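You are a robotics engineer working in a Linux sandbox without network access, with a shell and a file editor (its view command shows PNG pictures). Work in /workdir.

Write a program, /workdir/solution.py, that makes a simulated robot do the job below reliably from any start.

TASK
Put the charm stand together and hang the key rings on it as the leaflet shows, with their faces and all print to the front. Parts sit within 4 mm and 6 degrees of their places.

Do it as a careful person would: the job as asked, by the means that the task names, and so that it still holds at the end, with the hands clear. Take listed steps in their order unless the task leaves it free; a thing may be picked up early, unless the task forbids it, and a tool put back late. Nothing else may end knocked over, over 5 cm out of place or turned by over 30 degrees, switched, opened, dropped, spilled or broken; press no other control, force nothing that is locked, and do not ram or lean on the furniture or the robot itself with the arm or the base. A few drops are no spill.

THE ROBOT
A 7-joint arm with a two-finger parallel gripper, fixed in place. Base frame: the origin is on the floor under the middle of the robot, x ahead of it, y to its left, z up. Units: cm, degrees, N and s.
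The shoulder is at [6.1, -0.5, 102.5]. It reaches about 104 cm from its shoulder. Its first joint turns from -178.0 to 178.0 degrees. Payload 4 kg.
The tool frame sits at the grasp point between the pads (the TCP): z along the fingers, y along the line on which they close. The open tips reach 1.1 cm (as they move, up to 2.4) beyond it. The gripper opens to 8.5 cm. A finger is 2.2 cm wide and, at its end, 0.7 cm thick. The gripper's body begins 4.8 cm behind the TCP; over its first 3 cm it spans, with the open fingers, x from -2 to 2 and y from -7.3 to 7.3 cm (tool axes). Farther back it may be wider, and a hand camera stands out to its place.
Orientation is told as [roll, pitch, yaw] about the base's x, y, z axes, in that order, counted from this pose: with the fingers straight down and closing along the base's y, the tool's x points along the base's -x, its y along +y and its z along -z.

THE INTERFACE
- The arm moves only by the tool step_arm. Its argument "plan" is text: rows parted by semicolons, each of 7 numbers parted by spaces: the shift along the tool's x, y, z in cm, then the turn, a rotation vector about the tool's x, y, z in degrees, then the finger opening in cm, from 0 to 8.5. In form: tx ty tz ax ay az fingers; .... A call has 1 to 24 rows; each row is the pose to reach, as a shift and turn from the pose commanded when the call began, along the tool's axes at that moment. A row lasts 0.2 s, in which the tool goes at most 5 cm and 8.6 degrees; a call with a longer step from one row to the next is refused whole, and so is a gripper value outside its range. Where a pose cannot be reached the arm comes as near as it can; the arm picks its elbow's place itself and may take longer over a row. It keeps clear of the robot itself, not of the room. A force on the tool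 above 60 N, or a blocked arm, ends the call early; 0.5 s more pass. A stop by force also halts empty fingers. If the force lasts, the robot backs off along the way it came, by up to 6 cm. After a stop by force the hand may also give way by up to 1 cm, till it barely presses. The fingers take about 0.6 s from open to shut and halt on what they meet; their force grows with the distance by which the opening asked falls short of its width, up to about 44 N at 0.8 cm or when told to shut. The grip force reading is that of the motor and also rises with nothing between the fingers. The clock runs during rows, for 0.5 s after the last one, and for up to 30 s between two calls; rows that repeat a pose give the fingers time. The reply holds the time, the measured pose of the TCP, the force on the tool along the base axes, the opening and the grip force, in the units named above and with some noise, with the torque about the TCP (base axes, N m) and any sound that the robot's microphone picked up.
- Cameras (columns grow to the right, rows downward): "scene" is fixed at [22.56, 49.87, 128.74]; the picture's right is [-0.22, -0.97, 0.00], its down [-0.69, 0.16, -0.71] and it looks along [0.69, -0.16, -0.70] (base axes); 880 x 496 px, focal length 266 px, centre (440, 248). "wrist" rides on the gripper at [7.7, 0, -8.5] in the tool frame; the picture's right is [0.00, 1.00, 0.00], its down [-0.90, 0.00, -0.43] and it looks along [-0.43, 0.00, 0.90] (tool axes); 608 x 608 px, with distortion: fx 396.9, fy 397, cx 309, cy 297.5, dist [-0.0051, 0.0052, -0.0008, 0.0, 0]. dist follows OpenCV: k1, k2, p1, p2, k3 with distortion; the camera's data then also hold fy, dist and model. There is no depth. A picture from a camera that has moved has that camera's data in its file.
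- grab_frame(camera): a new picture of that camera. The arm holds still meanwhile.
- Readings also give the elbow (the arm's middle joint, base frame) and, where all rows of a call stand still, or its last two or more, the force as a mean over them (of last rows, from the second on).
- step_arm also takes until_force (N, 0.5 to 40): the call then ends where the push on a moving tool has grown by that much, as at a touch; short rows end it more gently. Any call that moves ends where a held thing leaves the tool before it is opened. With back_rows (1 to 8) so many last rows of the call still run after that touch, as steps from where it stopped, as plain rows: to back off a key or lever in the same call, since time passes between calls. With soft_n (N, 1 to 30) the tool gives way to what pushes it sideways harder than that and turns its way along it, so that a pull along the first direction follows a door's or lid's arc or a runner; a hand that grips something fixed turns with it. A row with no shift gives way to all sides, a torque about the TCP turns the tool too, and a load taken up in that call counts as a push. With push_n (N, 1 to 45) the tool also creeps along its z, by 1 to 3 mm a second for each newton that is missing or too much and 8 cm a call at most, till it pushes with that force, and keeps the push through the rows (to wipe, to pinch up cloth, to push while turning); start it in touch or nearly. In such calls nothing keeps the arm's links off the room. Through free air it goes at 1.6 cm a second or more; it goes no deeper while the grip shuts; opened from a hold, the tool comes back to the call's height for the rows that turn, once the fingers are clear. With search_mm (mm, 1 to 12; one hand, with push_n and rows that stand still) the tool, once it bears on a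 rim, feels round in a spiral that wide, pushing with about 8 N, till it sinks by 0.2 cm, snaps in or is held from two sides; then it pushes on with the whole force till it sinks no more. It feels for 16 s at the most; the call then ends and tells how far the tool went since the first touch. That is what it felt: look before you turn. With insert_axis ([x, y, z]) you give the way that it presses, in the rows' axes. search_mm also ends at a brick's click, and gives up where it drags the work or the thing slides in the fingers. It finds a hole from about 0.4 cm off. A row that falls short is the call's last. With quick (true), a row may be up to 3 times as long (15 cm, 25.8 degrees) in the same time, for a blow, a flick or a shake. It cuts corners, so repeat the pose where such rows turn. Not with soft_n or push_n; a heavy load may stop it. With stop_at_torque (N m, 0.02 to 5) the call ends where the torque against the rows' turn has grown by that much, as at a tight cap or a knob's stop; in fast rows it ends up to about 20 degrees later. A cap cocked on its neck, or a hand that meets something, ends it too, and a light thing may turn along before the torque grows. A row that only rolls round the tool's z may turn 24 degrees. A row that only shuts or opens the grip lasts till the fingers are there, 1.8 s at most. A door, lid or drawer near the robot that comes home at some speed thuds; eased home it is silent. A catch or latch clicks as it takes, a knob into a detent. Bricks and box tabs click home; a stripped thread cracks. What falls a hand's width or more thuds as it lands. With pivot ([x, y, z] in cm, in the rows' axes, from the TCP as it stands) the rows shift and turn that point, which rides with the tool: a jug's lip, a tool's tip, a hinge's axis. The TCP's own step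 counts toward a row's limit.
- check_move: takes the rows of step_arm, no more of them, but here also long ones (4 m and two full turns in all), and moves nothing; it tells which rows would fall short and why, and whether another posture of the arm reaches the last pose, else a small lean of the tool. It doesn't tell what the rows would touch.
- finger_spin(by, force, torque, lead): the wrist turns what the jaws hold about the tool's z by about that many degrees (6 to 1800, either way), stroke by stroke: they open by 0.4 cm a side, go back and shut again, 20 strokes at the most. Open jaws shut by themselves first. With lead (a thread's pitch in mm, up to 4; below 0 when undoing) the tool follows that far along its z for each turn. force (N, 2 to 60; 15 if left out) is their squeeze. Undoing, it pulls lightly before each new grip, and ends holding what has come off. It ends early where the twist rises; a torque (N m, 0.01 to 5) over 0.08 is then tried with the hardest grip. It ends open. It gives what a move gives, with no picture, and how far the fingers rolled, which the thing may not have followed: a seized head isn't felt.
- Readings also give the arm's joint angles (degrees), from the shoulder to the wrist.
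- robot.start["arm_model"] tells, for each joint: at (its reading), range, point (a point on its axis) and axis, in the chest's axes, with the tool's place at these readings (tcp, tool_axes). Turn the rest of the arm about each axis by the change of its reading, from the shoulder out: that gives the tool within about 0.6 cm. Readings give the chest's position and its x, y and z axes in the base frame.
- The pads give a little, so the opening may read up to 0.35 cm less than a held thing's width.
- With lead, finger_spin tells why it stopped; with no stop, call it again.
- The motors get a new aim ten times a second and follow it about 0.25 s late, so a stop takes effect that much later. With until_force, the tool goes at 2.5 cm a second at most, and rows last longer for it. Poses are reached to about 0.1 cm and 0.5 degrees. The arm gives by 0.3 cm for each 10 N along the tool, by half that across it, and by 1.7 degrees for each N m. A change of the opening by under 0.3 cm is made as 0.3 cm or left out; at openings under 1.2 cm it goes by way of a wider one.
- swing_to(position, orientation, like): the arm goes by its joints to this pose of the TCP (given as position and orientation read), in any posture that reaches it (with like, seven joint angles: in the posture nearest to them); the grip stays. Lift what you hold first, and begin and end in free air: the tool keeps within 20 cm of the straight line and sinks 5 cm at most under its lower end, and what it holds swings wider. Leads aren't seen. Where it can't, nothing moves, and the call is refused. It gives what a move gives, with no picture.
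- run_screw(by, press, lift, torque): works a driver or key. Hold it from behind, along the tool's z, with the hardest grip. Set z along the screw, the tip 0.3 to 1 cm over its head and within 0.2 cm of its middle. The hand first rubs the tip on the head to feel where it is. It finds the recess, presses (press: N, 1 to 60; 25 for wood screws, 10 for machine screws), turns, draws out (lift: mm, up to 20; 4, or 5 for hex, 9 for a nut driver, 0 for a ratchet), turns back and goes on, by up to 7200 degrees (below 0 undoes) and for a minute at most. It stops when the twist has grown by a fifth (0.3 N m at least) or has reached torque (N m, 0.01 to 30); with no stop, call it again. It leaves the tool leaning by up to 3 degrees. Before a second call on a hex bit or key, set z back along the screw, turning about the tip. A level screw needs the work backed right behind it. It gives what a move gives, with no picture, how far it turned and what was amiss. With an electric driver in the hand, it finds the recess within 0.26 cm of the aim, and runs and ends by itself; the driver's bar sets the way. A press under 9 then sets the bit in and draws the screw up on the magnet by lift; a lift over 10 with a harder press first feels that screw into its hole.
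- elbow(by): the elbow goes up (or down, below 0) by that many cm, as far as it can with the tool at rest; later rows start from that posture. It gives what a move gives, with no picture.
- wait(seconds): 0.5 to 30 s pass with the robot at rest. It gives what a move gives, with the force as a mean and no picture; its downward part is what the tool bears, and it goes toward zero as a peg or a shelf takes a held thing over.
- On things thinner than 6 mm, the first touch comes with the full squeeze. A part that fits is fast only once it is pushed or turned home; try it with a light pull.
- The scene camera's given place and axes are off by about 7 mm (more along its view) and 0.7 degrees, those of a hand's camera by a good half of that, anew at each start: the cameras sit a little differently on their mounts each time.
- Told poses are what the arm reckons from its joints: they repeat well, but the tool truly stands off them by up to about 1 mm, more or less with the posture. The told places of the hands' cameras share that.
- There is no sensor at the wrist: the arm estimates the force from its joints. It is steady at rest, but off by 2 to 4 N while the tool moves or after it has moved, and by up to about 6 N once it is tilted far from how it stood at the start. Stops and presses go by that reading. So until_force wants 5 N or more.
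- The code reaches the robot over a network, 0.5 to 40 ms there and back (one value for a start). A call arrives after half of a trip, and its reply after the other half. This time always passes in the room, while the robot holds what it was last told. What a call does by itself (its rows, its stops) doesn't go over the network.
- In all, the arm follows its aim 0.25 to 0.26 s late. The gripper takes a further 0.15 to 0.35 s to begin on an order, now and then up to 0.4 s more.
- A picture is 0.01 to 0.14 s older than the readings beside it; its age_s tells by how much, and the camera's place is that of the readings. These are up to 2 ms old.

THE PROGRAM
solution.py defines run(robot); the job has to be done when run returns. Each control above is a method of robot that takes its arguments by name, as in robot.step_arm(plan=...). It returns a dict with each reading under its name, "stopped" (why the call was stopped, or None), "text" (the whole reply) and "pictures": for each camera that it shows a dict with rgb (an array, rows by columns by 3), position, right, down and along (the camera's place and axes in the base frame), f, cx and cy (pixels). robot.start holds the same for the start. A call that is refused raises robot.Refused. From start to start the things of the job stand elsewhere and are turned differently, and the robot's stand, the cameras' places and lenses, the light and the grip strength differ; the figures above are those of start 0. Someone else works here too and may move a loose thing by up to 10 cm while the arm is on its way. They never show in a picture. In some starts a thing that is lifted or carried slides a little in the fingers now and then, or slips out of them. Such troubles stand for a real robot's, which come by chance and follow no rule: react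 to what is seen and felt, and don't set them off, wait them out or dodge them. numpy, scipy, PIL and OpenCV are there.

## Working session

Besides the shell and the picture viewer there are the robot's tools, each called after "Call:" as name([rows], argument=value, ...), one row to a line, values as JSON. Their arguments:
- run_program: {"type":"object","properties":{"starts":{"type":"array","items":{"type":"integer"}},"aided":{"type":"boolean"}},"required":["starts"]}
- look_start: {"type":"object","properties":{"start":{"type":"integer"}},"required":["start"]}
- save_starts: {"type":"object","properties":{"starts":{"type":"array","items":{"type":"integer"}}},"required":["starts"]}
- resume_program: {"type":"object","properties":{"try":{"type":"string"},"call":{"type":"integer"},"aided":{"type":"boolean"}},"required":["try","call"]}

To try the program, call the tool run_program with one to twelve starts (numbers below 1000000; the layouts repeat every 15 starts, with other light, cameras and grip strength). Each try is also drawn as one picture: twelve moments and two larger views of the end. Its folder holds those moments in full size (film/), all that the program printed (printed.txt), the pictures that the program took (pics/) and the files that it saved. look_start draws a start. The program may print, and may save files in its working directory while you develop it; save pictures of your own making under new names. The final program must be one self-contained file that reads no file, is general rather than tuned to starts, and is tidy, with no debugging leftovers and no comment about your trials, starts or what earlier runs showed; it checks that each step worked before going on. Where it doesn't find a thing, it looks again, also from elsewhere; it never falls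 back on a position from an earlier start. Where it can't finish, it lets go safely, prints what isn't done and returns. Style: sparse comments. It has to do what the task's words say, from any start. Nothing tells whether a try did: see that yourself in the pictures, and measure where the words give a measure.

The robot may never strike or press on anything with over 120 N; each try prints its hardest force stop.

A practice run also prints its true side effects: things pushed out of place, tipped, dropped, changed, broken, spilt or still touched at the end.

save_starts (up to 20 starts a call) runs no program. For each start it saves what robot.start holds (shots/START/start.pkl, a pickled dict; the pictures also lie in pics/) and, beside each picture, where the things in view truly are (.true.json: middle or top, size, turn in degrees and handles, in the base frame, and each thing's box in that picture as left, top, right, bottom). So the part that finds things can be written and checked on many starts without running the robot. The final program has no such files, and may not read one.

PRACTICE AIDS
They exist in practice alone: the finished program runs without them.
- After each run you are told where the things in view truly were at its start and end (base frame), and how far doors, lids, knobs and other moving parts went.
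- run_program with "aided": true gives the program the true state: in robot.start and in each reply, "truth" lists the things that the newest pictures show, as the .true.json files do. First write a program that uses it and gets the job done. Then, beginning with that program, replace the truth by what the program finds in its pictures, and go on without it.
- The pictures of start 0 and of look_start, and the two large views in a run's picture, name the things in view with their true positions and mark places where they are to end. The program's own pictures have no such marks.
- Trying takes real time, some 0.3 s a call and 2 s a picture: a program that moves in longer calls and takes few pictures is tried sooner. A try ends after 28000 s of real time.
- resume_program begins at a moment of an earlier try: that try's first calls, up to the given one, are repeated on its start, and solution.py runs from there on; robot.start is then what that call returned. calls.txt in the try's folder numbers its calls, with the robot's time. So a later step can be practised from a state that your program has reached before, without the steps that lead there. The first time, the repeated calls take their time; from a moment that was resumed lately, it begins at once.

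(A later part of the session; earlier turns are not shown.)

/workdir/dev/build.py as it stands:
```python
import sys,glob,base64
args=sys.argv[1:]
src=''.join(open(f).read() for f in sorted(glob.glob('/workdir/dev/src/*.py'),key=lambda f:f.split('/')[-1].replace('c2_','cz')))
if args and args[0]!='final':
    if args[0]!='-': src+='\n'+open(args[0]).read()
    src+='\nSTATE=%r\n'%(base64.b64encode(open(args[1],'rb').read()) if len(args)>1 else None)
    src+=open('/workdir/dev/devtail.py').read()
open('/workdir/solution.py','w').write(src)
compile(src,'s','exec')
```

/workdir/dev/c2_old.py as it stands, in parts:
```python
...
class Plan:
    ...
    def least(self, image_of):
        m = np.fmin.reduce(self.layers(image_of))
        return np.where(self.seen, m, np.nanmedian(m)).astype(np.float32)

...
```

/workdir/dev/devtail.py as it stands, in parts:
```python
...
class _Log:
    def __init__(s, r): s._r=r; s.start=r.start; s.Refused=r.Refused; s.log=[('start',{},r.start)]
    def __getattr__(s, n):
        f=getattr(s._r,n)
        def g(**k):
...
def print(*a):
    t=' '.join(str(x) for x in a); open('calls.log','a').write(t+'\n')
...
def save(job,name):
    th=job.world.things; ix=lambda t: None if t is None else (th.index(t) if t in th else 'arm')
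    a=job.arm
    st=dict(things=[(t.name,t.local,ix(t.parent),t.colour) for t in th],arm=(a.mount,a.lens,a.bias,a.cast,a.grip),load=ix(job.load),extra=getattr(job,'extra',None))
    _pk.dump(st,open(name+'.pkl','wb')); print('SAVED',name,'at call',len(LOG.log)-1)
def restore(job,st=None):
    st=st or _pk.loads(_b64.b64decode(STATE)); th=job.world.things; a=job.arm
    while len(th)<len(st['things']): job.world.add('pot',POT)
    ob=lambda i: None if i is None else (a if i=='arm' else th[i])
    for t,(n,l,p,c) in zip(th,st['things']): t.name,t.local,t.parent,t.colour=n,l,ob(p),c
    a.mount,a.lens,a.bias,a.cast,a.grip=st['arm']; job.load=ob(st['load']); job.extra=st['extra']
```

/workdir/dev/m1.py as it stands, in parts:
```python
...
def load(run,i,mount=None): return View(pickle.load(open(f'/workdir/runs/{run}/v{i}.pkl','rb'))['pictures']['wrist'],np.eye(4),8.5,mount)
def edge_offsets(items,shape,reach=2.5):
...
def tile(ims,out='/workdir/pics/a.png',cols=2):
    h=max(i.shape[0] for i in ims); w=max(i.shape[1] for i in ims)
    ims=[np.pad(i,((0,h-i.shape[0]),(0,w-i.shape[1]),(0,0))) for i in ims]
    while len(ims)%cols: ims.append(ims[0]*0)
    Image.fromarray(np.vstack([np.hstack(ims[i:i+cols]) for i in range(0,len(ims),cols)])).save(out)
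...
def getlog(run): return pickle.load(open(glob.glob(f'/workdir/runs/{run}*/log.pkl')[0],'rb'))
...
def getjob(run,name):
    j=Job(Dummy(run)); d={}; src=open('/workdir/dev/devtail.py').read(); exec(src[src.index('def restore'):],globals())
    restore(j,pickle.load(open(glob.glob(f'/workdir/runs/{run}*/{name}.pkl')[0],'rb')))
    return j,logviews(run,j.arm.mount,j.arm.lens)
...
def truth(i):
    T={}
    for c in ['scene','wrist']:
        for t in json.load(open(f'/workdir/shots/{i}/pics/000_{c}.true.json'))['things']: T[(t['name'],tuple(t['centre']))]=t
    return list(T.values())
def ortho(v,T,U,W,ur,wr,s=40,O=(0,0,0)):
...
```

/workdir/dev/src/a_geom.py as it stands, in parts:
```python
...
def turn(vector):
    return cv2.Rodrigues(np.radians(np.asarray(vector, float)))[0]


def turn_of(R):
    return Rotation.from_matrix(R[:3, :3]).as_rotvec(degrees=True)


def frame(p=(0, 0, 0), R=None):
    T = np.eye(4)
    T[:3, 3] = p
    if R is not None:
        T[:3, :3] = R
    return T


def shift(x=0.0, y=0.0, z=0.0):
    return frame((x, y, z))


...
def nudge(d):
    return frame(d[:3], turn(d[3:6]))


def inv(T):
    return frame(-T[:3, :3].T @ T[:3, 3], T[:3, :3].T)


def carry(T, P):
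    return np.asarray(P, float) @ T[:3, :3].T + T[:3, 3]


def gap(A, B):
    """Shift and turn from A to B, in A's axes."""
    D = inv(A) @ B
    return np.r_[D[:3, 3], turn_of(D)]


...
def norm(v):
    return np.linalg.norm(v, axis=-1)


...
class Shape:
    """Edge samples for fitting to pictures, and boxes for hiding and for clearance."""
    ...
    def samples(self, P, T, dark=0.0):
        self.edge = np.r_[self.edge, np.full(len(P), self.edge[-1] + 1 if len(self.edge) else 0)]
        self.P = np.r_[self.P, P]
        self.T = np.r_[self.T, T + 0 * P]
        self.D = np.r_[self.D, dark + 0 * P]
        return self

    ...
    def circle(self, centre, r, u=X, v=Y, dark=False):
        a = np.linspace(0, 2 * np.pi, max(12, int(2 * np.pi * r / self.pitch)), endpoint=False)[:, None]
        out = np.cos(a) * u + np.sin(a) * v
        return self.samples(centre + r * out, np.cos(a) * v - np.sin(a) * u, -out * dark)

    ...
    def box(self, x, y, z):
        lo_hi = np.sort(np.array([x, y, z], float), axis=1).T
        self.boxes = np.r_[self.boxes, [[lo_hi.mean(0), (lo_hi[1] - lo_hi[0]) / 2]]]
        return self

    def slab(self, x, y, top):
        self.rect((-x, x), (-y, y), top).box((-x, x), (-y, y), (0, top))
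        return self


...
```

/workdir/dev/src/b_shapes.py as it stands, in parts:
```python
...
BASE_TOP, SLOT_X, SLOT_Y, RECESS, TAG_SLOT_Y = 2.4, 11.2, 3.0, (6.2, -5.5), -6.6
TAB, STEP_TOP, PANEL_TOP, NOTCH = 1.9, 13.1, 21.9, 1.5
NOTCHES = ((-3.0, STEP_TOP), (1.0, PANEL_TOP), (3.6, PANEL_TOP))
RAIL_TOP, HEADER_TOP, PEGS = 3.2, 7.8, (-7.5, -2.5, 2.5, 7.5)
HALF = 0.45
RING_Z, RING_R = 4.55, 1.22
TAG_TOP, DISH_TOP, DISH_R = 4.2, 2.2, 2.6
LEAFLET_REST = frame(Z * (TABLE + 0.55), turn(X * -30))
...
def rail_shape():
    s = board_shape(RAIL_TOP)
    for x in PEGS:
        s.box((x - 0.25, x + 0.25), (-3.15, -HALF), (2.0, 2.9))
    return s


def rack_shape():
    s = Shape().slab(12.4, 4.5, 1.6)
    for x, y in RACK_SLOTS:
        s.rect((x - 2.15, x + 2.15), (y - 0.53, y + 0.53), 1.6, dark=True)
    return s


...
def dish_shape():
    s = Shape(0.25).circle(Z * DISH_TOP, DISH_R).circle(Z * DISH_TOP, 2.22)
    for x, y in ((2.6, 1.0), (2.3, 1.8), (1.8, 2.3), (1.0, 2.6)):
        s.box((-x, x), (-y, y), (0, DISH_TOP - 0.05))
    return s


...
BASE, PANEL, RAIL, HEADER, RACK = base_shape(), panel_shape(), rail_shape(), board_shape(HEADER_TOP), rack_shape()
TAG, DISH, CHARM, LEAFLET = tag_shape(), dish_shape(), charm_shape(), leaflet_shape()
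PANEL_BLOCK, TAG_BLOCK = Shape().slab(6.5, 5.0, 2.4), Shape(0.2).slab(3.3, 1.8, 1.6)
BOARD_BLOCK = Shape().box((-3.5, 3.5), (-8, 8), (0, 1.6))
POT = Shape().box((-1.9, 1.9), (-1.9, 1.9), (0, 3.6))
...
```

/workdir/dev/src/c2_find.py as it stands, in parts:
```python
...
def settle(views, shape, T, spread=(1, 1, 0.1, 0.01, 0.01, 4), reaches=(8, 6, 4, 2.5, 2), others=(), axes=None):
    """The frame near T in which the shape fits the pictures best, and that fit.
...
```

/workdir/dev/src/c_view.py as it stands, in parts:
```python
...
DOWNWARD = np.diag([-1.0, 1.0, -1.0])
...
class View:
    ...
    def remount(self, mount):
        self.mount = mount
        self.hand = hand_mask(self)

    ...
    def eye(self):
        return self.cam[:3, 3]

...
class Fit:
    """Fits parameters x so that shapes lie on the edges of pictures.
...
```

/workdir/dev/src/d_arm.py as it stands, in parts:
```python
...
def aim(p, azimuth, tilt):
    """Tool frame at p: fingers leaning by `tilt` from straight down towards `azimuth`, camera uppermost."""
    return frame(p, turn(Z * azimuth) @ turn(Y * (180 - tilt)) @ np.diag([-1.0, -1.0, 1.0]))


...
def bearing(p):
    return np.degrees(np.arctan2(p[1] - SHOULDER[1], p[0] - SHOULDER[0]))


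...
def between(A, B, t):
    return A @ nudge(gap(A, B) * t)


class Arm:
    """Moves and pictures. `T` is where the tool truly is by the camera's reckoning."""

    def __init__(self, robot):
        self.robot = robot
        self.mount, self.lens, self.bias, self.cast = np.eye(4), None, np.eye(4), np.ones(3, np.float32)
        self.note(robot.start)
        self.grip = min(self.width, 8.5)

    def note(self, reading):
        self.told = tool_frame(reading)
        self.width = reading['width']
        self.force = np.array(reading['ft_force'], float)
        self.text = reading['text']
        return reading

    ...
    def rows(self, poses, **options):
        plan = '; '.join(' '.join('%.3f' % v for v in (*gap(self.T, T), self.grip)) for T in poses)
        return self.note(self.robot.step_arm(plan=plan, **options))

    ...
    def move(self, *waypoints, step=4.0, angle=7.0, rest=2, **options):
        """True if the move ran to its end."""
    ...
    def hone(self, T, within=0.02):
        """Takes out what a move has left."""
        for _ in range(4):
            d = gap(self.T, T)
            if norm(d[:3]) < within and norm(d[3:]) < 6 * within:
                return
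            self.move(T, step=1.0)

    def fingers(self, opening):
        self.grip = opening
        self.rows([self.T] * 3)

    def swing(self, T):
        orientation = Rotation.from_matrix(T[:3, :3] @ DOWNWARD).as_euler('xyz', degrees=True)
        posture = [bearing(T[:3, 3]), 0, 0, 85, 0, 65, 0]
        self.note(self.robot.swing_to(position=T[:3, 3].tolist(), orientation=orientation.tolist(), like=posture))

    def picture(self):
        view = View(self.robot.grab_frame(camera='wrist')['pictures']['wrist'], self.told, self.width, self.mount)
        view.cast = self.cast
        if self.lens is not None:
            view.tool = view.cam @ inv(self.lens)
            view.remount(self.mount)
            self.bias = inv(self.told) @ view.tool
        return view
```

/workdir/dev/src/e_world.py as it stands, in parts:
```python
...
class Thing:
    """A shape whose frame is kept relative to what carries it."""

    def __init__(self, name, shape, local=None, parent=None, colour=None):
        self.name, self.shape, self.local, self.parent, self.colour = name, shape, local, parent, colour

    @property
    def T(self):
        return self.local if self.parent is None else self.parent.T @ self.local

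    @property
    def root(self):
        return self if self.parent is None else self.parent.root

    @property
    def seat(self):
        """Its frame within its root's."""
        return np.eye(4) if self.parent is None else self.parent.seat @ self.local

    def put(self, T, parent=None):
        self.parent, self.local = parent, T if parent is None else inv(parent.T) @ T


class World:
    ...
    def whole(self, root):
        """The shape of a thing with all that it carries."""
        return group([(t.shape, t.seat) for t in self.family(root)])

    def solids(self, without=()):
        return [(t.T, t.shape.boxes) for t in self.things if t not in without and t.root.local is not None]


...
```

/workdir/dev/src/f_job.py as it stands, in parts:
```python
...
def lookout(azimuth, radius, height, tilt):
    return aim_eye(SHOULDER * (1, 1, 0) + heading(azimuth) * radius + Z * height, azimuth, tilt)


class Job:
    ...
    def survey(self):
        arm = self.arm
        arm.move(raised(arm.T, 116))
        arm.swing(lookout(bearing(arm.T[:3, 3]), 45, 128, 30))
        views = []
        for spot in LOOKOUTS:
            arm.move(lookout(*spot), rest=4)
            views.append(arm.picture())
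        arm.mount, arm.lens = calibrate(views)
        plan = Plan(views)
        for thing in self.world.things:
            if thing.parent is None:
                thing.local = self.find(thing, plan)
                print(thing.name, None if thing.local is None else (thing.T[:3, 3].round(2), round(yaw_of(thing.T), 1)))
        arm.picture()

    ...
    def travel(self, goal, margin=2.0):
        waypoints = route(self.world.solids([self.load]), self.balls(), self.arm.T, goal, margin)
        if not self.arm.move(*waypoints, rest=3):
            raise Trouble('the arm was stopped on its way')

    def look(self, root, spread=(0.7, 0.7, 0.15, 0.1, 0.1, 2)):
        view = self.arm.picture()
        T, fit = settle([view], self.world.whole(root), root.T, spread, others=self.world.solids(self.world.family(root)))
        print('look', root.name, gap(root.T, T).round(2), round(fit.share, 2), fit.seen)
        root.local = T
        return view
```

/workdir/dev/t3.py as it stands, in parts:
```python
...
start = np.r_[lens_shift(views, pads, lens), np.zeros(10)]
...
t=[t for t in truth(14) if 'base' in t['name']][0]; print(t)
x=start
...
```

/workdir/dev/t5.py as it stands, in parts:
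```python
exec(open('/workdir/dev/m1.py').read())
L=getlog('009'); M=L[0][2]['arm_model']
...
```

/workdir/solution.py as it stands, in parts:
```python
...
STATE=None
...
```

View /workdir/pics/a.png

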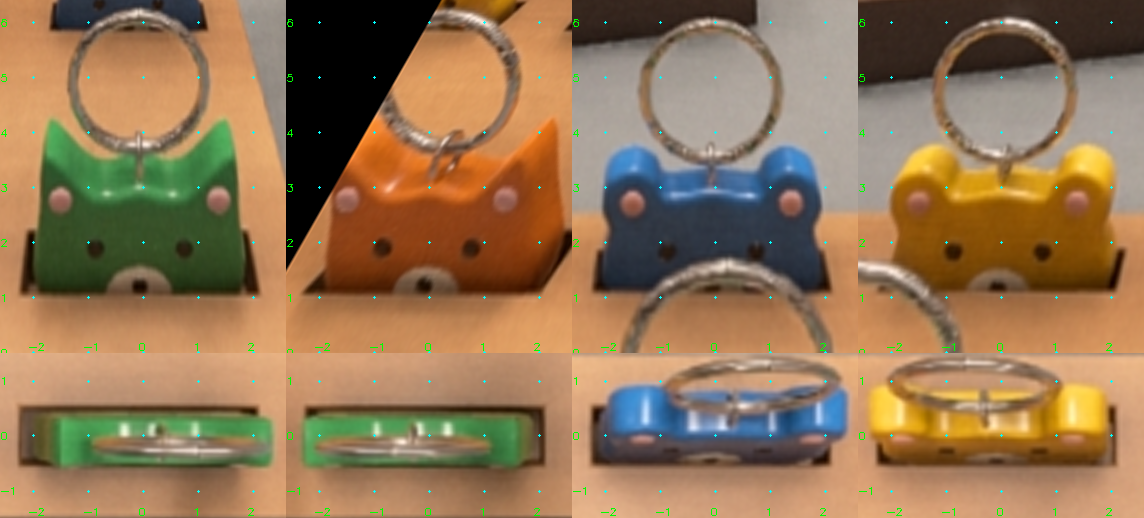

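```bash
cd /workdir; cat > dev/t6.py <<'E'
exec(open('/workdir/dev/m1.py').read())
j,V=getjob('009','survey')
def per(shape,T,ids,others=(),sp=(.3,.3,.15,.1,.1,.5)):
    out=[]
    for i in ids:
        U,f=settle([V[i]],shape,T,spread=sp,reaches=(5,3,2.5,2),others=others); print('  view',i,gap(T,U).round(2),round(f.share,2),f.seen); out.append((V[i],U,others))
    return out
what=sys.argv[1]
if what=='base':
    edge_offsets(per(BASE,j.base.T,[6,8,16,38,40]),BASE)
if what=='panel':
    for p in j.panels: edge_offsets(per(PANEL,p.T,[26,28,30,32],j.world.solids([p])),PANEL)
if what=='rail':
    for p in j.boards[:2]: edge_offsets(per(RAIL,p.T,[4,6,34,36],j.world.solids([p])),RAIL)
if what=='small':
    edge_offsets(per(RACK,j.rack.T,[16,18,6,12]),RACK)
    s=j.world.whole(j.tag_block); edge_offsets(per(s,j.tag_block.T,[16,18,20,22,24]),s)
E
python3 dev/t6.py base; python3 dev/t6.py panel | head -70
```

```text
  view 6 [ 0.03  0.01 -0.04 -0.    0.   -0.02] 1.0 361
  view 8 [-0.02 -0.02  0.08  0.01  0.02  0.01] 0.96 526
  view 16 [ 0.12  0.03 -0.06 -0.    0.02 -0.1 ] 0.95 480
  view 38 [ 0.08  0.04  0.    0.01 -0.   -0.08] 0.95 229
  view 40 [ 0.11  0.04  0.01 -0.06  0.07 -0.06] 0.98 470
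0 mid [ 0.  -8.5  2.4] dir [1. 0. 0.] -> [-0.    -8.5    2.407] sd [0.18 0.01 0.01] 260
1 mid [13.5 -0.   2.4] dir [0. 1. 0.] -> [13.508  0.     2.391] sd [0.01 0.18 0.02] 167
2 mid [-0.   8.5  2.4] dir [-1.  0.  0.] -> [0.    8.504 2.397] sd [0.18 0.01 0.01] 288
3 mid [-13.5   0.    2.4] dir [ 0. -1.  0.] -> [-13.5    -0.      2.398] sd [0.01 0.18 0.02] 127
4 mid [-11.2   -0.52   2.4 ] dir [1. 0. 0.] -> [-11.2    -0.553   2.457] sd [0.18 0.05 0.06] 9
5 mid [-10.72   3.     2.4 ] dir [0. 1. 0.] -> [-10.739   3.      2.436] sd [0.02 0.18 0.03] 56
6 mid [-11.2    6.52   2.4 ] dir [-1.  0.  0.] -> [-11.2     6.509   2.396] sd [0.18 0.06 0.05] 10
7 mid [-11.68   3.     2.4 ] dir [ 0. -1.  0.] -> [-11.657   3.      2.424] sd [0.02 0.18 0.02] 74
8 mid [-6.2 -5.5  2.4] dir [0. 1. 0.] -> [-6.204 -5.498  2.36 ] sd [0.01 0.02 0.02] 96
9 mid [11.2  -0.52  2.4 ] dir [1. 0. 0.] -> [11.2   -0.57   2.469] sd [0.18 0.03 0.04] 9
10 mid [11.68  3.    2.4 ] dir [0. 1. 0.] -> [11.675  3.     2.399] sd [0.01 0.18 0.04] 52
11 mid [11.2   6.52  2.4 ] dir [-1.  0.  0.] -> [11.2    6.528  2.385] sd [0.18 0.04 0.05] 8
12 mid [10.72  3.    2.4 ] dir [ 0. -1.  0.] -> [10.67   3.     2.609] sd [0.01 0.18 0.04] 54
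13 mid [ 6.2 -5.5  2.4] dir [0. 1. 0.] -> [ 6.204 -5.509  2.349] sd [0.01 0.01 0.01] 135
14 mid [-0.   -6.78  2.4 ] dir [1. 0. 0.] -> [ 0.    -6.807  2.455] sd [0.18 0.02 0.04] 37
15 mid [ 2.55 -6.6   2.4 ] dir [0. 1. 0.] -> [ 2.551 -6.6    2.388] sd [0.02 0.18 0.11] 9
16 mid [ 0.   -6.42  2.4 ] dir [-1.  0.  0.] -> [ 0.    -6.38   2.288] sd [0.18 0.03 0.06] 40
17 mid [-2.55 -6.6   2.4 ] dir [ 0. -1.  0.] -> [-2.549 -6.6    2.433] sd [0.04 0.18 0.09] 8
  view 26 [ 0.06  0.12 -0.09 -0.02  0.11  0.05] 0.92 385
  view 28 [ 0.13  0.03 -0.06 -0.03 -0.01 -0.44] 0.87 388
  view 30 [ 0.1   0.07  0.02 -0.02  0.1   0.07] 0.88 417
  view 32 [ 0.15  0.01 -0.03 -0.03 -0.03 -0.45] 0.88 379
0 mid [-0.45 -5.2   7.5 ] dir [0. 0. 1.] -> [-0.444 -5.221  7.5  ] sd [0.01 0.02 0.18] 96
1 mid [ 0.45 -5.2   7.5 ] dir [0. 0. 1.] -> [ 0.432 -5.228  7.5  ] sd [0.01 0.02 0.18] 80
2 mid [ 0.  -5.2  1.9] dir [1. 0. 0.] -> [-0.    -5.248  1.965] sd [0.18 0.06 0.13] 6
3 mid [-0.45 -4.34 13.1 ] dir [0. 1. 0.] -> [-0.452 -4.34  13.126] sd [0.01 0.18 0.04] 18
4 mid [ 0.45 -4.34 13.1 ] dir [0. 1. 0.] -> [ 0.448 -4.34  13.117] sd [0.01 0.18 0.04] 17
5 mid [ 0.  -5.2 13.1] dir [1. 0. 0.] -> [ 0.    -5.268 13.112] sd [0.18 0.04 0.06] 11
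6 mid [-0.45 -3.48 12.35] dir [ 0.  0. -1.] -> [-0.396 -3.511 12.35 ] sd [0.08 0.16 0.18] 6
8 mid [ 0.   -3.48 13.1 ] dir [1. 0. 0.] -> [ 0.    -3.584 13.066] sd [0.18 0.1  0.1 ] 6
9 mid [-0.45 -3.   11.6 ] dir [0. 1. 0.] -> [-0.431 -3.    11.627] sd [0.05 0.18 0.15] 5
12 mid [-0.45 -2.52 12.35] dir [0. 0. 1.] -> [-0.434 -2.489 12.35 ] sd [0.02 0.07 0.18] 9
13 mid [ 0.45 -2.52 12.35] dir [0. 0. 1.] -> [ 0.446 -2.482 12.35 ] sd [0.02 0.04 0.18] 13
14 mid [ 0.   -2.52 11.6 ] dir [1. 0. 0.] -> [-0.    -2.509 11.614] sd [0.18 0.08 0.16] 3
15 mid [-0.45 -1.66 13.1 ] dir [0. 1. 0.] -> [-0.451 -1.66  13.08 ] sd [0.01 0.18 0.04] 22
16 mid [ 0.45 -1.66 13.1 ] dir [0. 1. 0.] -> [ 0.447 -1.66  13.07 ] sd [0.01 0.18 0.04] 21
17 mid [ 0.   -2.52 13.1 ] dir [1. 0. 0.] -> [ 0.    -2.609 13.   ] sd [0.18 0.06 0.07] 8
18 mid [-0.45 -0.8  17.5 ] dir [0. 0. 1.] -> [-0.441 -0.769 17.5  ] sd [0.01 0.02 0.18] 96
19 mid [ 0.45 -0.8  17.5 ] dir [0. 0. 1.] -> [ 0.443 -0.766 17.5  ] sd [0.01 0.02 0.18] 95
20 mid [ 0.  -0.8 13.1] dir [1. 0. 0.] -> [ 0.    -0.847 13.187] sd [0.18 0.06 0.07] 10
21 mid [-0.45 -0.14 21.9 ] dir [0. 1. 0.] -> [-0.458 -0.14  21.904] sd [0.01 0.18 0.02] 12
22 mid [ 0.45 -0.14 21.9 ] dir [0. 1. 0.] -> [ 0.455 -0.14  21.907] sd [0.01 0.18 0.02] 12
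23 mid [ 0.  -0.8 21.9] dir [1. 0. 0.] -> [-0.    -0.794 21.869] sd [0.18 0.05 0.02] 9
24 mid [-0.45  0.52 21.15] dir [ 0.  0. -1.] -> [-0.412  0.502 21.15 ] sd [0.06 0.17 0.18] 9
25 mid [ 0.45  0.52 21.15] dir [ 0.  0. -1.] -> [ 0.421  0.52  21.15 ] sd [0.04 0.18 0.18] 3
26 mid [ 0.    0.52 21.9 ] dir [1. 0. 0.] -> [-0.     0.441 21.926] sd [0.18 0.06 0.03] 8
27 mid [-0.45  1.   20.4 ] dir [0. 1. 0.] -> [-0.439  1.    20.464] sd [0.05 0.18 0.07] 5
30 mid [-0.45  1.48 21.15] dir [0. 0. 1.] -> [-0.451  1.477 21.15 ] sd [0.02 0.07 0.18] 6
31 mid [ 0.45  1.48 21.15] dir [0. 0. 1.] -> [ 0.443  1.58  21.15 ] sd [0.02 0.06 0.18] 7
33 mid [-0.45  2.3  21.9 ] dir [0. 1. 0.] -> [-0.454  2.3   21.882] sd [0.01 0.18 0.02] 18
34 mid [ 0.45  2.3  21.9 ] dir [0. 1. 0.] -> [ 0.459  2.3   21.904] sd [0.02 0.18 0.02] 13
35 mid [ 0.    1.48 21.9 ] dir [1. 0. 0.] -> [-0.     1.486 21.955] sd [0.18 0.18 0.05] 1
36 mid [-0.45  3.12 21.15] dir [ 0.  0. -1.] -> [-0.427  3.111 21.15 ] sd [0.05 0.18 0.18] 7
38 mid [ 0.    3.12 21.9 ] dir [1. 0. 0.] -> [-0.     3.109 21.903] sd [0.18 0.09 0.03] 6
39 mid [-0.45  3.6  20.4 ] dir [0. 1. 0.] -> [-0.447  3.6   20.453] sd [0.07 0.18 0.09] 3
42 mid [-0.45  4.08 21.15] dir [0. 0. 1.] -> [-0.41   4.133 21.15 ] sd [0.02 0.08 0.18] 5
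43 mid [ 0.45  4.08 21.15] dir [0. 0. 1.] -> [ 0.444  4.211 21.15 ] sd [0.03 0.1  0.18] 3
45 mid [-0.45  4.64 21.9 ] dir [0. 1. 0.] -> [-0.451  4.64  21.863] sd [0.02 0.18 0.02] 11
46 mid [ 0.45  4.64 21.9 ] dir [0. 1. 0.] -> [ 0.457  4.64  21.885] sd [0.02 0.18 0.03] 8
47 mid [ 0.    4.08 21.9 ] dir [1. 0. 0.] -> [ 0.     4.05  21.785] sd [0.18 0.1  0.05] 3
48 mid [-0.45  5.2  11.9 ] dir [ 0.  0. -1.] -> [-0.446  5.199 11.9  ] sd [0.05 0.18 0.18] 133
49 mid [ 0.45  5.2  11.9 ] dir [ 0.  0. -1.] -> [ 0.442  5.194 11.9  ] sd [0.02 0.17 0.18] 112
50 mid [ 0.   5.2 21.9] dir [1. 0. 0.] -> [ 0.     5.207 21.924] sd [0.18 0.08 0.03] 9
52 mid [0.45 0.   1.9 ] dir [ 0. -1.  0.] -> [0.561 0.    1.888] sd [0.03 0.18 0.18] 15
  view 26 [ 0.14  0.09 -0.09 -0.03 -0.05 -0.44] 0.79 387
  view 28 [ 0.18  0.   -0.09 -0.02 -0.02 -0.44] 0.86 395
  view 30 [ 0.15  0.06  0.   -0.03 -0.03 -0.48] 0.74 418
  view 32 [ 0.17  0.   -0.04 -0.01 -0.02 -0.71] 0.77 387
0 mid [-0.45 -5.2   7.5 ] dir [0. 0. 1.] -> [-0.434 -5.248  7.5  ] sd [0.02 0.02 0.18] 44
1 mid [ 0.45 -5.2   7.5 ] dir [0. 0. 1.] -> [ 0.459 -5.189  7.5  ] sd [0.01 0.01 0.18] 123
2 mid [ 0.  -5.2  1.9] dir [1. 0. 0.] -> [-0.    -5.234  1.94 ] sd [0.18 0.06 0.14] 6
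3 mid [-0.45 -4.34 13.1 ] dir [0. 1. 0.] -> [-0.432 -4.34  13.066] sd [0.03 0.18 0.05] 16
4 mid [ 0.45 -4.34 13.1 ] dir [0. 1. 0.] -> [ 0.457 -4.34  13.105] sd [0.02 0.18 0.04] 21
5 mid [ 0.  -5.2 13.1] dir [1. 0. 0.] -> [ 0.    -5.237 13.066] sd [0.18 0.05 0.06] 10
6 mid [-0.45 -3.48 12.35] dir [ 0.  0. -1.] -> [-0.393 -3.532 12.35 ] sd [0.06 0.05 0.18] 9
8 mid [ 0.   -3.48 13.1 ] dir [1. 0. 0.] -> [ 0.    -3.557 13.055] sd [0.18 0.07 0.08] 6
9 mid [-0.45 -3.   11.6 ] dir [0. 1. 0.] -> [-0.44  -3.    11.635] sd [0.05 0.18 0.08] 7
12 mid [-0.45 -2.52 12.35] dir [0. 0. 1.] -> [-0.445 -2.478 12.35 ] sd [0.03 0.06 0.18] 9
13 mid [ 0.45 -2.52 12.35] dir [0. 0. 1.] -> [ 0.432 -2.501 12.35 ] sd [0.03 0.04 0.18] 16
14 mid [ 0.   -2.52 11.6 ] dir [1. 0. 0.] -> [ 0.    -2.526 11.706] sd [0.18 0.07 0.1 ] 6
15 mid [-0.45 -1.66 13.1 ] dir [0. 1. 0.] -> [-0.45 -1.66 13.04] sd [0.02 0.18 0.05] 22
16 mid [ 0.45 -1.66 13.1 ] dir [0. 1. 0.] -> [ 0.445 -1.66  13.084] sd [0.03 0.18 0.05] 21
17 mid [ 0.   -2.52 13.1 ] dir [1. 0. 0.] -> [ 0.    -2.578 12.967] sd [0.18 0.06 0.07] 9
18 mid [-0.45 -0.8  17.5 ] dir [0. 0. 1.] -> [-0.379 -0.769 17.5  ] sd [0.02 0.03 0.18] 30
19 mid [ 0.45 -0.8  17.5 ] dir [0. 0. 1.] -> [ 0.448 -0.75  17.5  ] sd [0.01 0.02 0.18] 121
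20 mid [ 0.  -0.8 13.1] dir [1. 0. 0.] -> [ 0.    -0.816 13.165] sd [0.18 0.06 0.07] 10
21 mid [-0.45 -0.14 21.9 ] dir [0. 1. 0.] -> [-0.419 -0.14  21.869] sd [0.03 0.18 0.02] 14
22 mid [ 0.45 -0.14 21.9 ] dir [0. 1. 0.] -> [ 0.467 -0.14  21.915] sd [0.03 0.18 0.02] 15
```

```bash
cd /workdir; python3 dev/t6.py small | awk '$NF>=8 || /view/' | cut -c1-120 | head -60; python3 - <<'E'
exec(open('/workdir/dev/m1.py').read())
j,V=getjob('009','survey')
p=j.boards[0]
ims=[]
for i in (34,36):
    U,f=settle([V[i]],RAIL,p.T,spread=(.3,.3,.15,.1,.1,.5)); print(gap(p.T,U).round(2),f.share)
    if i==34: ims.append(ortho(V[i],U@shift(7.5),Y,Z,(-4,1),(0,4),60)); ims.append(ortho(V[i],U@shift(2.5),Y,Z,(-4,1),(0,4),60))
    else: ims.append(ortho(V[i],U@shift(2.5,0,2.2),Y,X,(-4,1),(-2,2),60)); ims.append(ortho(V[i],U@shift(-2.5,0,2.2),Y,X,(-4,1),(-2,2),60))
for d,i in zip(j.dishes,(22,24)):
    U,f=settle([V[i]],DISH,d.T,spread=(.3,.3,.01,.1,.1,.5)); print(gap(d.T,U).round(2),f.share)
    ims.append(ortho(V[i],U@shift(z=2.2),X,Y,(-3,3),(-3,3),50))
U,f=settle([V[16]],DISH,j.dishes[1].T); ims.append(cv2.resize(V[16].rgb[230:430,480:608],None,fx=1.5,fy=1.5))
ims.append(cv2.resize(V[16].rgb[160:290,400:560],None,fx=1.8,fy=1.8))
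tile(ims,cols=4)
E
```

```text
  view 16 [ 0.14 -0.03 -0.03 -0.06 -0.03 -0.08] 0.68 381
  view 18 [ 0.16  0.02 -0.12 -0.01  0.01 -0.06] 0.82 455
  view 6 [ 0.01 -0.    0.03 -0.02 -0.03 -0.03] 0.86 496
  view 12 [ 0.02 -0.04  0.15 -0.01  0.02  0.1 ] 0.83 412
0 mid [ 0.  -4.5  1.6] dir [1. 0. 0.] -> [ 0.    -4.497  1.596] sd [0.18 0.01 0.01] 238
1 mid [12.4  0.   1.6] dir [0. 1. 0.] -> [12.408 -0.     1.596] sd [0.02 0.18 0.07] 89
2 mid [-0.   4.5  1.6] dir [-1.  0.  0.] -> [0.    4.503 1.558] sd [0.18 0.01 0.02] 193
3 mid [-12.4  -0.    1.6] dir [ 0. -1.  0.] -> [-12.462   0.      1.536] sd [0.02 0.18 0.07] 45
4 mid [-9.3  -3.53  1.6 ] dir [1. 0. 0.] -> [-9.3   -3.524  1.648] sd [0.18 0.02 0.14] 21
6 mid [-9.3  -2.47  1.6 ] dir [-1.  0.  0.] -> [-9.3   -2.445  1.636] sd [0.18 0.02 0.16] 16
8 mid [-3.1  -3.53  1.6 ] dir [1. 0. 0.] -> [-3.1   -3.558  1.657] sd [0.18 0.02 0.03] 36
10 mid [-3.1  -2.47  1.6 ] dir [-1.  0.  0.] -> [-3.1   -2.463  1.576] sd [0.18 0.01 0.07] 20
12 mid [ 3.1  -3.53  1.6 ] dir [1. 0. 0.] -> [ 3.1   -3.554  1.647] sd [0.18 0.02 0.03] 34
13 mid [ 5.25 -3.    1.6 ] dir [0. 1. 0.] -> [ 5.192 -3.     1.591] sd [0.02 0.18 0.11] 8
14 mid [ 3.1  -2.47  1.6 ] dir [-1.  0.  0.] -> [ 3.1   -2.455  1.567] sd [0.18 0.01 0.06] 21
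16 mid [ 9.3  -3.53  1.6 ] dir [1. 0. 0.] -> [ 9.3   -3.547  1.644] sd [0.18 0.02 0.03] 37
18 mid [ 9.3  -2.47  1.6 ] dir [-1.  0.  0.] -> [ 9.3   -2.463  1.624] sd [0.18 0.01 0.12] 22
20 mid [-9.3   2.47  1.6 ] dir [1. 0. 0.] -> [-9.3    2.465  1.583] sd [0.18 0.02 0.05] 37
22 mid [-9.3   3.53  1.6 ] dir [-1.  0.  0.] -> [-9.3    3.548  1.542] sd [0.18 0.04 0.06] 9
24 mid [-3.1   2.47  1.6 ] dir [1. 0. 0.] -> [-3.1    2.484  1.597] sd [0.18 0.02 0.03] 43
26 mid [-3.1   3.53  1.6 ] dir [-1.  0.  0.] -> [-3.1    3.531  1.601] sd [0.18 0.04 0.06] 10
28 mid [3.1  2.47 1.6 ] dir [1. 0. 0.] -> [3.1   2.457 1.603] sd [0.18 0.02 0.03] 44
30 mid [3.1  3.53 1.6 ] dir [-1.  0.  0.] -> [3.1   3.524 1.622] sd [0.18 0.04 0.06] 9
32 mid [9.3  2.47 1.6 ] dir [1. 0. 0.] -> [9.3   2.476 1.579] sd [0.18 0.02 0.04] 36
34 mid [9.3  3.53 1.6 ] dir [-1.  0.  0.] -> [9.3   3.518 1.621] sd [0.18 0.04 0.05] 10
  view 16 [-0.16 -0.11 -0.02 -0.01  0.01 -0.22] 0.56 173
  view 18 [-0.13 -0.04  0.25 -0.04 -0.01 -0.12] 0.67 176
  view 20 [ 0.13  0.06 -0.13 -0.03  0.   -0.12] 0.74 188
  view 22 [-0.03 -0.08  0.28 -0.03  0.01 -0.03] 0.66 140
  view 24 [ 0.06 -0.16  0.41 -0.02 -0.   -0.16] 0.58 199
0 mid [ 0.  -1.8  1.6] dir [1. 0. 0.] -> [ 0.    -1.806  1.606] sd [0.18 0.01 0.01] 129
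1 mid [ 3.3 -0.   1.6] dir [0. 1. 0.] -> [ 3.306 -0.     1.594] sd [0.01 0.18 0.03] 42
2 mid [0.  1.8 1.6] dir [-1.  0.  0.] -> [0.    1.816 1.352] sd [0.18 0.02 0.05] 69
3 mid [-3.3  0.   1.6] dir [ 0. -1.  0.] -> [-3.381 -0.     1.497] sd [0.01 0.18 0.02] 23
7 mid [ 2.5  -0.15  2.5 ] dir [0. 0. 1.] -> [ 2.507 -0.138  2.5  ] sd [0.01 0.01 0.18] 23
8 mid [2.5  0.15 2.5 ] dir [0. 0. 1.] -> [2.464 0.173 2.5  ] sd [0.1  0.09 0.18] 12
10 mid [-0.   -0.15  4.6 ] dir [-1.  0.  0.] -> [ 0.    -0.149  4.602] sd [0.18 0.01 0.04] 61
11 mid [-0.    0.15  4.6 ] dir [-1.  0.  0.] -> [0.    0.174 4.58 ] sd [0.18 0.01 0.01] 92
13 mid [-2.5  -0.15  2.5 ] dir [ 0.  0. -1.] -> [-2.522 -0.147  2.5  ] sd [0.01 0.02 0.18] 20
14 mid [-2.5   0.15  2.5 ] dir [ 0.  0. -1.] -> [-2.413  0.189  2.5  ] sd [0.05 0.03 0.18] 14
[ 0.01 -0.1   0.03  0.01 -0.   -0.21] 1.0
[ 0.04 -0.08 -0.04 -0.01 -0.01 -0.1 ] 0.9835616438356164
[ 0.03 -0.12  0.   -0.   -0.   -0.  ] 0.6916666666666667
[ 0.03 -0.09 -0.    0.    0.    0.  ] 0.7166666666666667
```

View /workdir/pics/a.png

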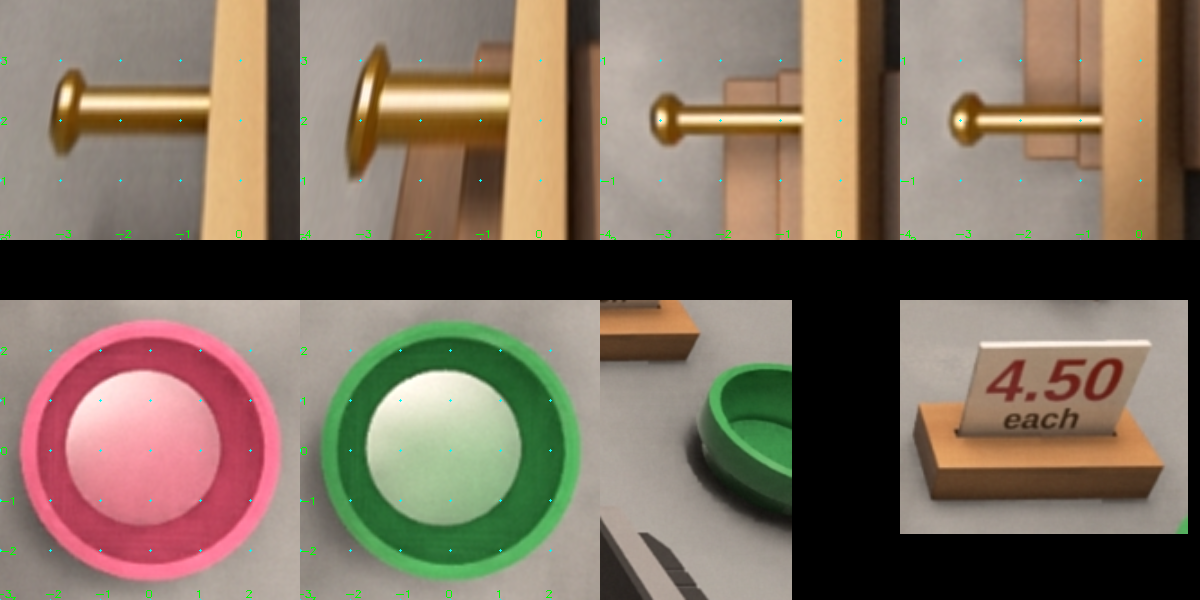

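```bash
cd /workdir; cat > dev/t7.py <<'E'
exec(open('/workdir/dev/m1.py').read())
j,V=getjob('009','survey'); W=list(V.values())
objs=[j.base,*j.panels,*j.boards[:2]]
m0=j.arm.mount
def scene(x):
    return [(v,o.shape,o.T@nudge([*x[6+4*k:9+4*k],0,0,x[9+4*k]]),v.told@m0@nudge(x),()) for v in W for k,o in enumerate(objs)]
f=Fit(scene,[.3]*6+[.3,.3,.1,1]*len(objs),(5,4,3,2.5)); print(gap(np.eye(4),m0).round(2),f.x.round(2),f.share)
m=m0@nudge(f.x); print(gap(np.eye(4),m).round(2)); np.save('dev/mount0_fine.npy',m)
for v in W: v.remount(m)
def fitdims(make,p0,T,ids,sp):
    def scene(x):
        s=make(np.array(p0)+x[3:3+len(p0)])
        return [(V[i],s,T@nudge([x[0],x[1],0,0,0,x[2]]),V[i].cam,()) for i in ids]
    class F(Fit): pass
    f=Fit(scene,[.3,.3,1]+sp,(5,4,3,2.5,2)); print(np.array(p0)+f.x[3:].round(2),f.doubt[3:].round(2),f.share,f.x[:3].round(2))
def fixed(pts):
    s=Shape(0.2)
    for a,b in pts:
        a,b=np.array(a,float),np.array(b,float); t=np.linspace(.08,.92,16)[:,None]; s.samples(a+t*(b-a),(b-a)/norm(b-a))
    return s
def rect(a,b,z): return [((-a,-b,z),(a,-b,z)),((a,-b,z),(a,b,z)),((a,b,z),(-a,b,z)),((-a,b,z),(-a,-b,z))]
def tag(p):
    s=fixed(rect(*p[:3])+rect(2.5,.15,p[3])); return s.box((-2.5,2.5),(-.15,.15),(0,p[3]-.05))
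fitdims(tag,[3.3,1.7,1.5,4.6],j.tag_block.T,[6,10,12,16,18,20,22,24],[.3]*4)
fitdims(lambda p:fixed(rect(*p)),[12.4,4.5,1.5],j.rack.T,[4,6,8,12,16,18,20,24],[.3]*3)
fitdims(lambda p:fixed(rect(*p)),[6.5,5,2.4],j.panel_block.T,[8,10,12,26,28,30,32],[.3]*3)
E
python3 dev/t7.py
```

```text
[-0.39 -0.15 -0.61  0.03 -0.29  0.47] [-0.16  0.07  0.02  0.09  0.16  0.03  0.02  0.02 -0.03 -0.06  0.02  0.05 -0.06 -0.21  0.02 -0.02 -0.04 -0.66  0.03  0.02 -0.05 -0.15  0.08  0.03 -0.1  -0.13] 0.8525586764140054
[-0.55 -0.08 -0.59  0.12 -0.13  0.5 ]
[3.49 1.78 1.51 4.7 ] [0.01 0.01 0.01 0.01] 0.930406852248394 [-0.17  0.02 -0.09]
[12.48  4.5   1.48] [0.01 0.01 0.02] 0.9466666666666667 [-0.03  0.01 -0.07]
[6.49 5.   2.39] [0.01 0.01 0.04] 0.7477678571428571 [ 0.02 -0.02 -0.22]
```

```bash
cd /workdir; python3 - <<'E'
exec(open('/workdir/dev/m1.py').read())
r=getlog('009')[1][2]; print([k for k in r]); print([t for t in truth(0) if 'tag' in t['name'] or 'cat' in t['name']][:2])
s=open('dev/src/b_shapes.py').read()
s=s.replace("Shape().slab(12.4, 4.5, 1.6)","Shape().slab(12.5, 4.5, HOLDER_TOP)").replace("(y - 0.53, y + 0.53), 1.6, dark=True)","(y - 0.51, y + 0.51), HOLDER_TOP, dark=True)").replace("(x - 2.15, x + 2.15)","(x - 2.1, x + 2.1)")
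s=s.replace("Shape(0.2).slab(3.3, 1.8, 1.6)","Shape(0.2).slab(3.5, 1.8, HOLDER_TOP)").replace("TAG_TOP, DISH_TOP, DISH_R = 4.2, 2.2, 2.6","TAG_TOP, DISH_TOP, DISH_R, HOLDER_TOP = 4.2, 2.2, 2.6, 1.5")
s=s.replace("circle(Z * DISH_TOP, 2.22)","circle(Z * DISH_TOP, 2.27)")
s=s.replace("s.box((x - 0.25, x + 0.25), (-3.15, -HALF), (2.0, 2.9))","s.box((x - 0.25, x + 0.25), (-3.15, -HALF), (PEG_Z - 0.3, PEG_Z + 0.3))")
s=s.replace("RAIL_TOP, HEADER_TOP, PEGS = 3.2, 7.8, (-7.5, -2.5, 2.5, 7.5)","RAIL_TOP, HEADER_TOP, PEGS, PEG_Z = 3.2, 7.8, (-7.5, -2.5, 2.5, 7.5), 2.2")
s=s.replace("BOARD_BLOCK = Shape().box((-3.5, 3.5), (-8, 8), (0, 1.6))","BOARD_BLOCK = Shape().box((-3.5, 3.5), (-8, 8), (0, 1.6))")
open('dev/src/b_shapes.py','w').write(s)
s=open('dev/src/d_arm.py').read()
s=s.replace('''class Arm:''','''class Chain:
    """The arm's joints, to foresee the postures that a path leads to."""

    def __init__(self, start):
        model = start['arm_model']
        chest = frame(start['chest position'], np.array(start['chest axes']).T)
        self.at, self.range = np.array(model['at']), np.array(model['range'])
        self.points, self.axes = carry(chest, model['point']), np.array(model['axis']) @ chest[:3, :3].T
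        self.tool = chest @ frame(model['tcp'], np.array(model['tool_axes']).T)

    def pose(self, q):
        G, points, axes = np.eye(4), [], []
        for p, axis, angle in zip(self.points, self.axes, q - self.at):
            points.append(carry(G, p))
            axes.append(G[:3, :3] @ axis)
            R = turn(axis * angle)
            G = G @ frame(p - R @ p, R)
        return G @ self.tool, np.array(points), np.array(axes)

    def follow(self, q, poses):
        """Joint angles and points at each pose, as the joints move the least."""
        angles, joints = [], []
        for goal in poses:
            T, points, axes = self.pose(q)
            J = np.r_[np.cross(axes, T[:3, 3] - points).T / 100, axes.T]
            error = np.r_[(goal[:3, 3] - T[:3, 3]) / 100, np.radians(turn_of(goal[:3, :3] @ T[:3, :3].T))]
            q = q + np.degrees(J.T @ np.linalg.solve(J @ J.T + 1e-4 * np.eye(6), error))
            angles.append(q)
            joints.append(points)
        return np.array(angles), np.array(joints)

    def posture(self, T, side):
        """Joint angles for T with the elbow up (0) or some way to the left (1) or right (-1)."""
        q = np.array([bearing(T[:3, 3]) + 60 * side, 40 * abs(side), 70 * side, 95, -40 * side, 60, 10 * side])
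        return self.follow(q, [between(self.pose(q)[0], T, min(t, 1)) for t in np.arange(0.1, 1.4, 0.1)])[0][-1]


class Arm:''')
s=s.replace("        self.text = reading['text']\n","        self.q, self.text = np.array(reading['joint angles'], float), reading['text']\n")
s=s.replace("        self.robot = robot\n","        self.robot, self.chain = robot, Chain(robot.start)\n")
i=s.index("    def swing"); k=s.index("    def picture")
s=s[:i]+'''    def swing(self, T, posture):
        orientation = Rotation.from_matrix(T[:3, :3] @ DOWNWARD).as_euler('xyz', degrees=True).tolist()
        self.note(self.robot.swing_to(position=T[:3, 3].tolist(), orientation=orientation, like=posture.tolist()))

'''+s[k:]
open('dev/src/d_arm.py','w').write(s)
E
python3 - <<'E'
exec(open('/workdir/dev/m1.py').read())
j,V=getjob('009','survey'); c=j.arm.chain
H=lookout(25,45,128,30)
for s in (-1.3,-1,-.5,0,.5,1,1.3):
    q=c.posture(H,s); T,P,A=c.pose(q); print(s,q.round(),P[3].round(),gap(T,H).round(2))
E
```

```text
['stopped', 'text', 'time', 'position', 'orientation', 'ft_force', 'mean force', 'ft_torque', 'width', 'grasp_force', 'joint angles', 'elbow', "joints allow a turn about the tool's z of", 'chest position', 'chest axes', 'truth', 'pictures']
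[{'name': 'price tag', 'centre': [69.1, 5.0, 76.5], 'size': [5.0, 0.3, 4.2], 'yaw': -45.0, 'tilt': 0, 'foot_top_z': [74.4, 78.6], 'box': [495, 354, 537, 389]}, {'name': 'orange cat key ring', 'centre': [44.4, 19.3, 77.3], 'size': [3.9, 0.8, 5.8], 'yaw': -44.0, 'tilt': 0, 'foot_top_z': [74.4, 80.2]}]
-1.3 [ -59.   24. -114.   96.   38.   68.  -33.] [ 13. -15. 141.] [-0.  0.  0. -0. -0. -0.]
-1 [ -72.   15. -114.   96.   24.   62.  -20.] [  8. -10. 143.] [-0.  0.  0.  0. -0. -0.]
-0.5 [-17.  -6. -36.  96.  -8.  59.   8.] [  1.   1. 144.] [-0.  0.  0. -0. -0.  0.]
0 [25. -6.  0. 97. -0. 59.  0.] [  2.  -2. 144.] [-0. -0.  0. -0. -0. -0.]
0.5 [65. -8. 34. 98.  8. 59. -8.] [  4.  -6. 144.] [-0. -0.  0.  0. -0. -0.]
1 [135.  15. 131.  98. -23.  64.  25.] [ -1.   9. 143.] [-0. -0.  0. -0. -0.  0.]
1.3 [118.  23. 126.  99. -35.  70.  36.] [ -1.  15. 141.] [ 0. -0.  0. -0. -0.  0.]
```

```bash
cd /workdir; python3 - <<'E'
s=open('dev/src/f_job.py').read()
s=s.replace("""        arm.swing(lookout(bearing(arm.T[:3, 3]), 45, 128, 30))
""","""        home = lookout(bearing(arm.T[:3, 3]), 45, 128, 30)
        arm.swing(home, arm.chain.posture(home, 0))
""")
open('dev/src/f_job.py','w').write(s)
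E
cat > dev/x2.py <<'E'
def inhand(j,part,view,spread=(.4,.03,.4,.2,3,.2)):
    T,f=settle([view],part.shape,view.tool@part.local,spread,axes=view.tool,reaches=(6,4,2.5,2))
    print('inhand',gap(np.eye(4),inv(view.tool)@T@inv(part.local)).round(3),round(f.share,2),f.seen,f.doubt.round(2))
    return inv(view.tool)@T
def run(robot):
    j=Job(robot); a=j.arm; restore(j)
    p=j.panels[0]; G=aim((0,-3.7,8),90,55)
    a.grip=3.0
    j.travel(p.T@G@shift(z=-7)); v=j.look(j.panel_block)
    T,f=settle([v],PANEL,p.T,(.2,.2,.1,.2,.2,1),others=j.world.solids([p])); print(gap(p.T,T).round(2),f.share); p.put(T,j.panel_block)
    a.move(p.T@G,step=2); a.hone(p.T@G,.04); a.fingers(0)
    v=a.picture(); p.put(p.T,a); j.load=p
    print('held',gap(inv(G),p.local).round(2)); inhand(j,p,v)
    a.move(shift(z=4)@a.T,step=1.5); v=a.picture(); p.local=inhand(j,p,v)
    goal=j.base.T@shift(SLOT_X,SLOT_Y,BASE_TOP-TAB)
    j.travel(shift(z=TAB+1.5)@goal@inv(p.local)); v=j.look(j.base); p.local=inhand(j,p,v)
    goal=j.base.T@shift(SLOT_X,SLOT_Y,BASE_TOP-TAB)
    a.hone(shift(z=TAB+.4)@goal@inv(p.local)); v=j.look(j.base); inhand(j,p,v)
    save(j,'hover')
    for dz in (.1,0,-.1,-.2,-.3,-.4):
        a.rows([shift(z=TAB+dz)@goal@inv(p.local)]*3); print(dz,gap(goal@shift(z=TAB),p.T).round(3))
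    a.picture()
E
python3 - <<'E'
s=open('/workdir/dev/src/d_arm.py').read()
s=s.replace("        self.robot, self.chain = robot, Chain(robot.start)\n","        self.robot, self.chain = robot, Chain(robot.start)\n        self.parent, self.root, self.seat = None, self, np.eye(4)\n")
open('/workdir/dev/src/d_arm.py','w').write(s)
s=open('/workdir/dev/src/e_world.py').read()
s=s.replace("if t not in without and t.root.local is not None]","if t not in without and t.known]")
s=s.replace('''    @property
    def seat''','''    @property
    def known(self):
        return self.root.T is not None

    @property
    def seat''')
open('/workdir/dev/src/e_world.py','w').write(s)
s=open('/workdir/dev/devtail.py').read()
s=s.replace("def __init__(s, r): s._r=r; s.start=r.start;","def __init__(s, r):\n        if 'arm_model' not in r.start: r.start.update(_pk.loads(_b64.b64decode(STATE))['start'])\n        s._r=r; s.start=r.start;")
s=s.replace("extra=getattr(job,'extra',None))","extra=getattr(job,'extra',None),start={k:v for k,v in LOG.start.items() if k in('arm_model',)})")
open('/workdir/dev/devtail.py','w').write(s)
import pickle
st=pickle.load(open('/workdir/runs/009_start0/survey.pkl','rb')); st['start']={'arm_model':pickle.load(open('/workdir/runs/009_start0/log.pkl','rb'))[0][2]['arm_model']}
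pickle.dump(st,open('/workdir/runs/009_start0/survey.pkl','wb'))
E
python3 dev/build.py dev/x2.py runs/009_start0/survey.pkl; head -16 runs/009_start0/calls.txt | cut -c1-80
```

```text
1 2.1 s step_arm
2 10.4 s swing_to
3 14.5 s step_arm
4 14.5 s grab_frame
5 17.3 s step_arm
6 17.3 s grab_frame
7 20.4 s step_arm
8 20.5 s grab_frame
9 23.4 s step_arm
10 23.4 s grab_frame
11 26.2 s step_arm
12 26.2 s grab_frame
13 41.9 s grab_frame
14 43.1 s step_arm
15 49.0 s step_arm
16 49.0 s grab_frame
```

Call:
resume_program(try="009_start0", call=14)

```text
start 0: the program ran to its end; ended at 72 s after 25 calls; force stops 0; side effects: stand side0 is still touched; picture: runs/010_start0/film.png
truly, at the start (base frame, cm): slotted stand base middle [64.3, 31.9, 75.2], turned -32.0 degrees; stepped side panel middle [84.2, 20.0, 85.4], turned -74.0 degrees; stepped side panel middle [86.2, 12.7, 85.4], turned -74.0 degrees; peg rail middle [43.1, 41.3, 76.1], turned 41.0 degrees; peg rail middle [39.1, 45.9, 76.1], turned 41.0 degrees; header sign middle [34.3, 51.4, 78.4], turned 41.0 degrees; price tag middle [69.1, 5.0, 76.5], turned -45.0 degrees; pink clay dish middle [73.6, -7.9, 75.1], turned -110.0 degrees; green clay dish middle [67.1, -2.8, 75.1], turned 66.0 degrees; orange cat key ring middle [44.4, 19.3, 77.3], turned -44.0 degrees; green cat key ring middle [57.7, 6.3, 77.3], turned -44.0 degrees; orange cat key ring middle [48.9, 14.9, 77.3], turned -44.0 degrees; green cat key ring middle [53.3, 10.6, 77.3], turned -44.0 degrees; blue bear key ring middle [53.1, 19.2, 77.3], turned -44.0 degrees; yellow bear key ring middle [57.5, 14.9, 77.3], turned -44.0 degrees; blue bear key ring middle [61.9, 10.5, 77.3], turned -44.0 degrees
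truly, at the end (base frame, cm): slotted stand base middle [64.4, 31.9, 75.2], turned -32.0 degrees; stepped side panel middle [75.5, 28.6, 86.7], turned -32.0 degrees; stepped side panel middle [86.2, 12.7, 85.4], turned -74.0 degrees; peg rail middle [43.1, 41.3, 76.1], turned 41.0 degrees; peg rail middle [39.1, 45.9, 76.1], turned 41.0 degrees; header sign middle [34.3, 51.4, 78.4], turned 41.0 degrees; pink clay dish middle [73.6, -7.9, 75.1], turned -110.0 degrees; green clay dish middle [67.1, -2.8, 75.1], turned 66.0 degrees; orange cat key ring middle [44.4, 19.3, 77.3], turned -44.0 degrees; green cat key ring middle [57.7, 6.3, 77.3], turned -44.0 degrees; orange cat key ring middle [48.9, 14.9, 77.3], turned -44.0 degrees; green cat key ring middle [53.3, 10.6, 77.3], turned -44.0 degrees; blue bear key ring middle [53.1, 19.2, 77.3], turned -44.0 degrees; yellow bear key ring middle [57.5, 14.9, 77.3], turned -44.0 degrees; blue bear key ring middle [61.9, 10.5, 77.3], turned -44.0 degrees; yellow bear key ring middle [48.6, 23.5, 77.3], turned -44.0 degrees
```

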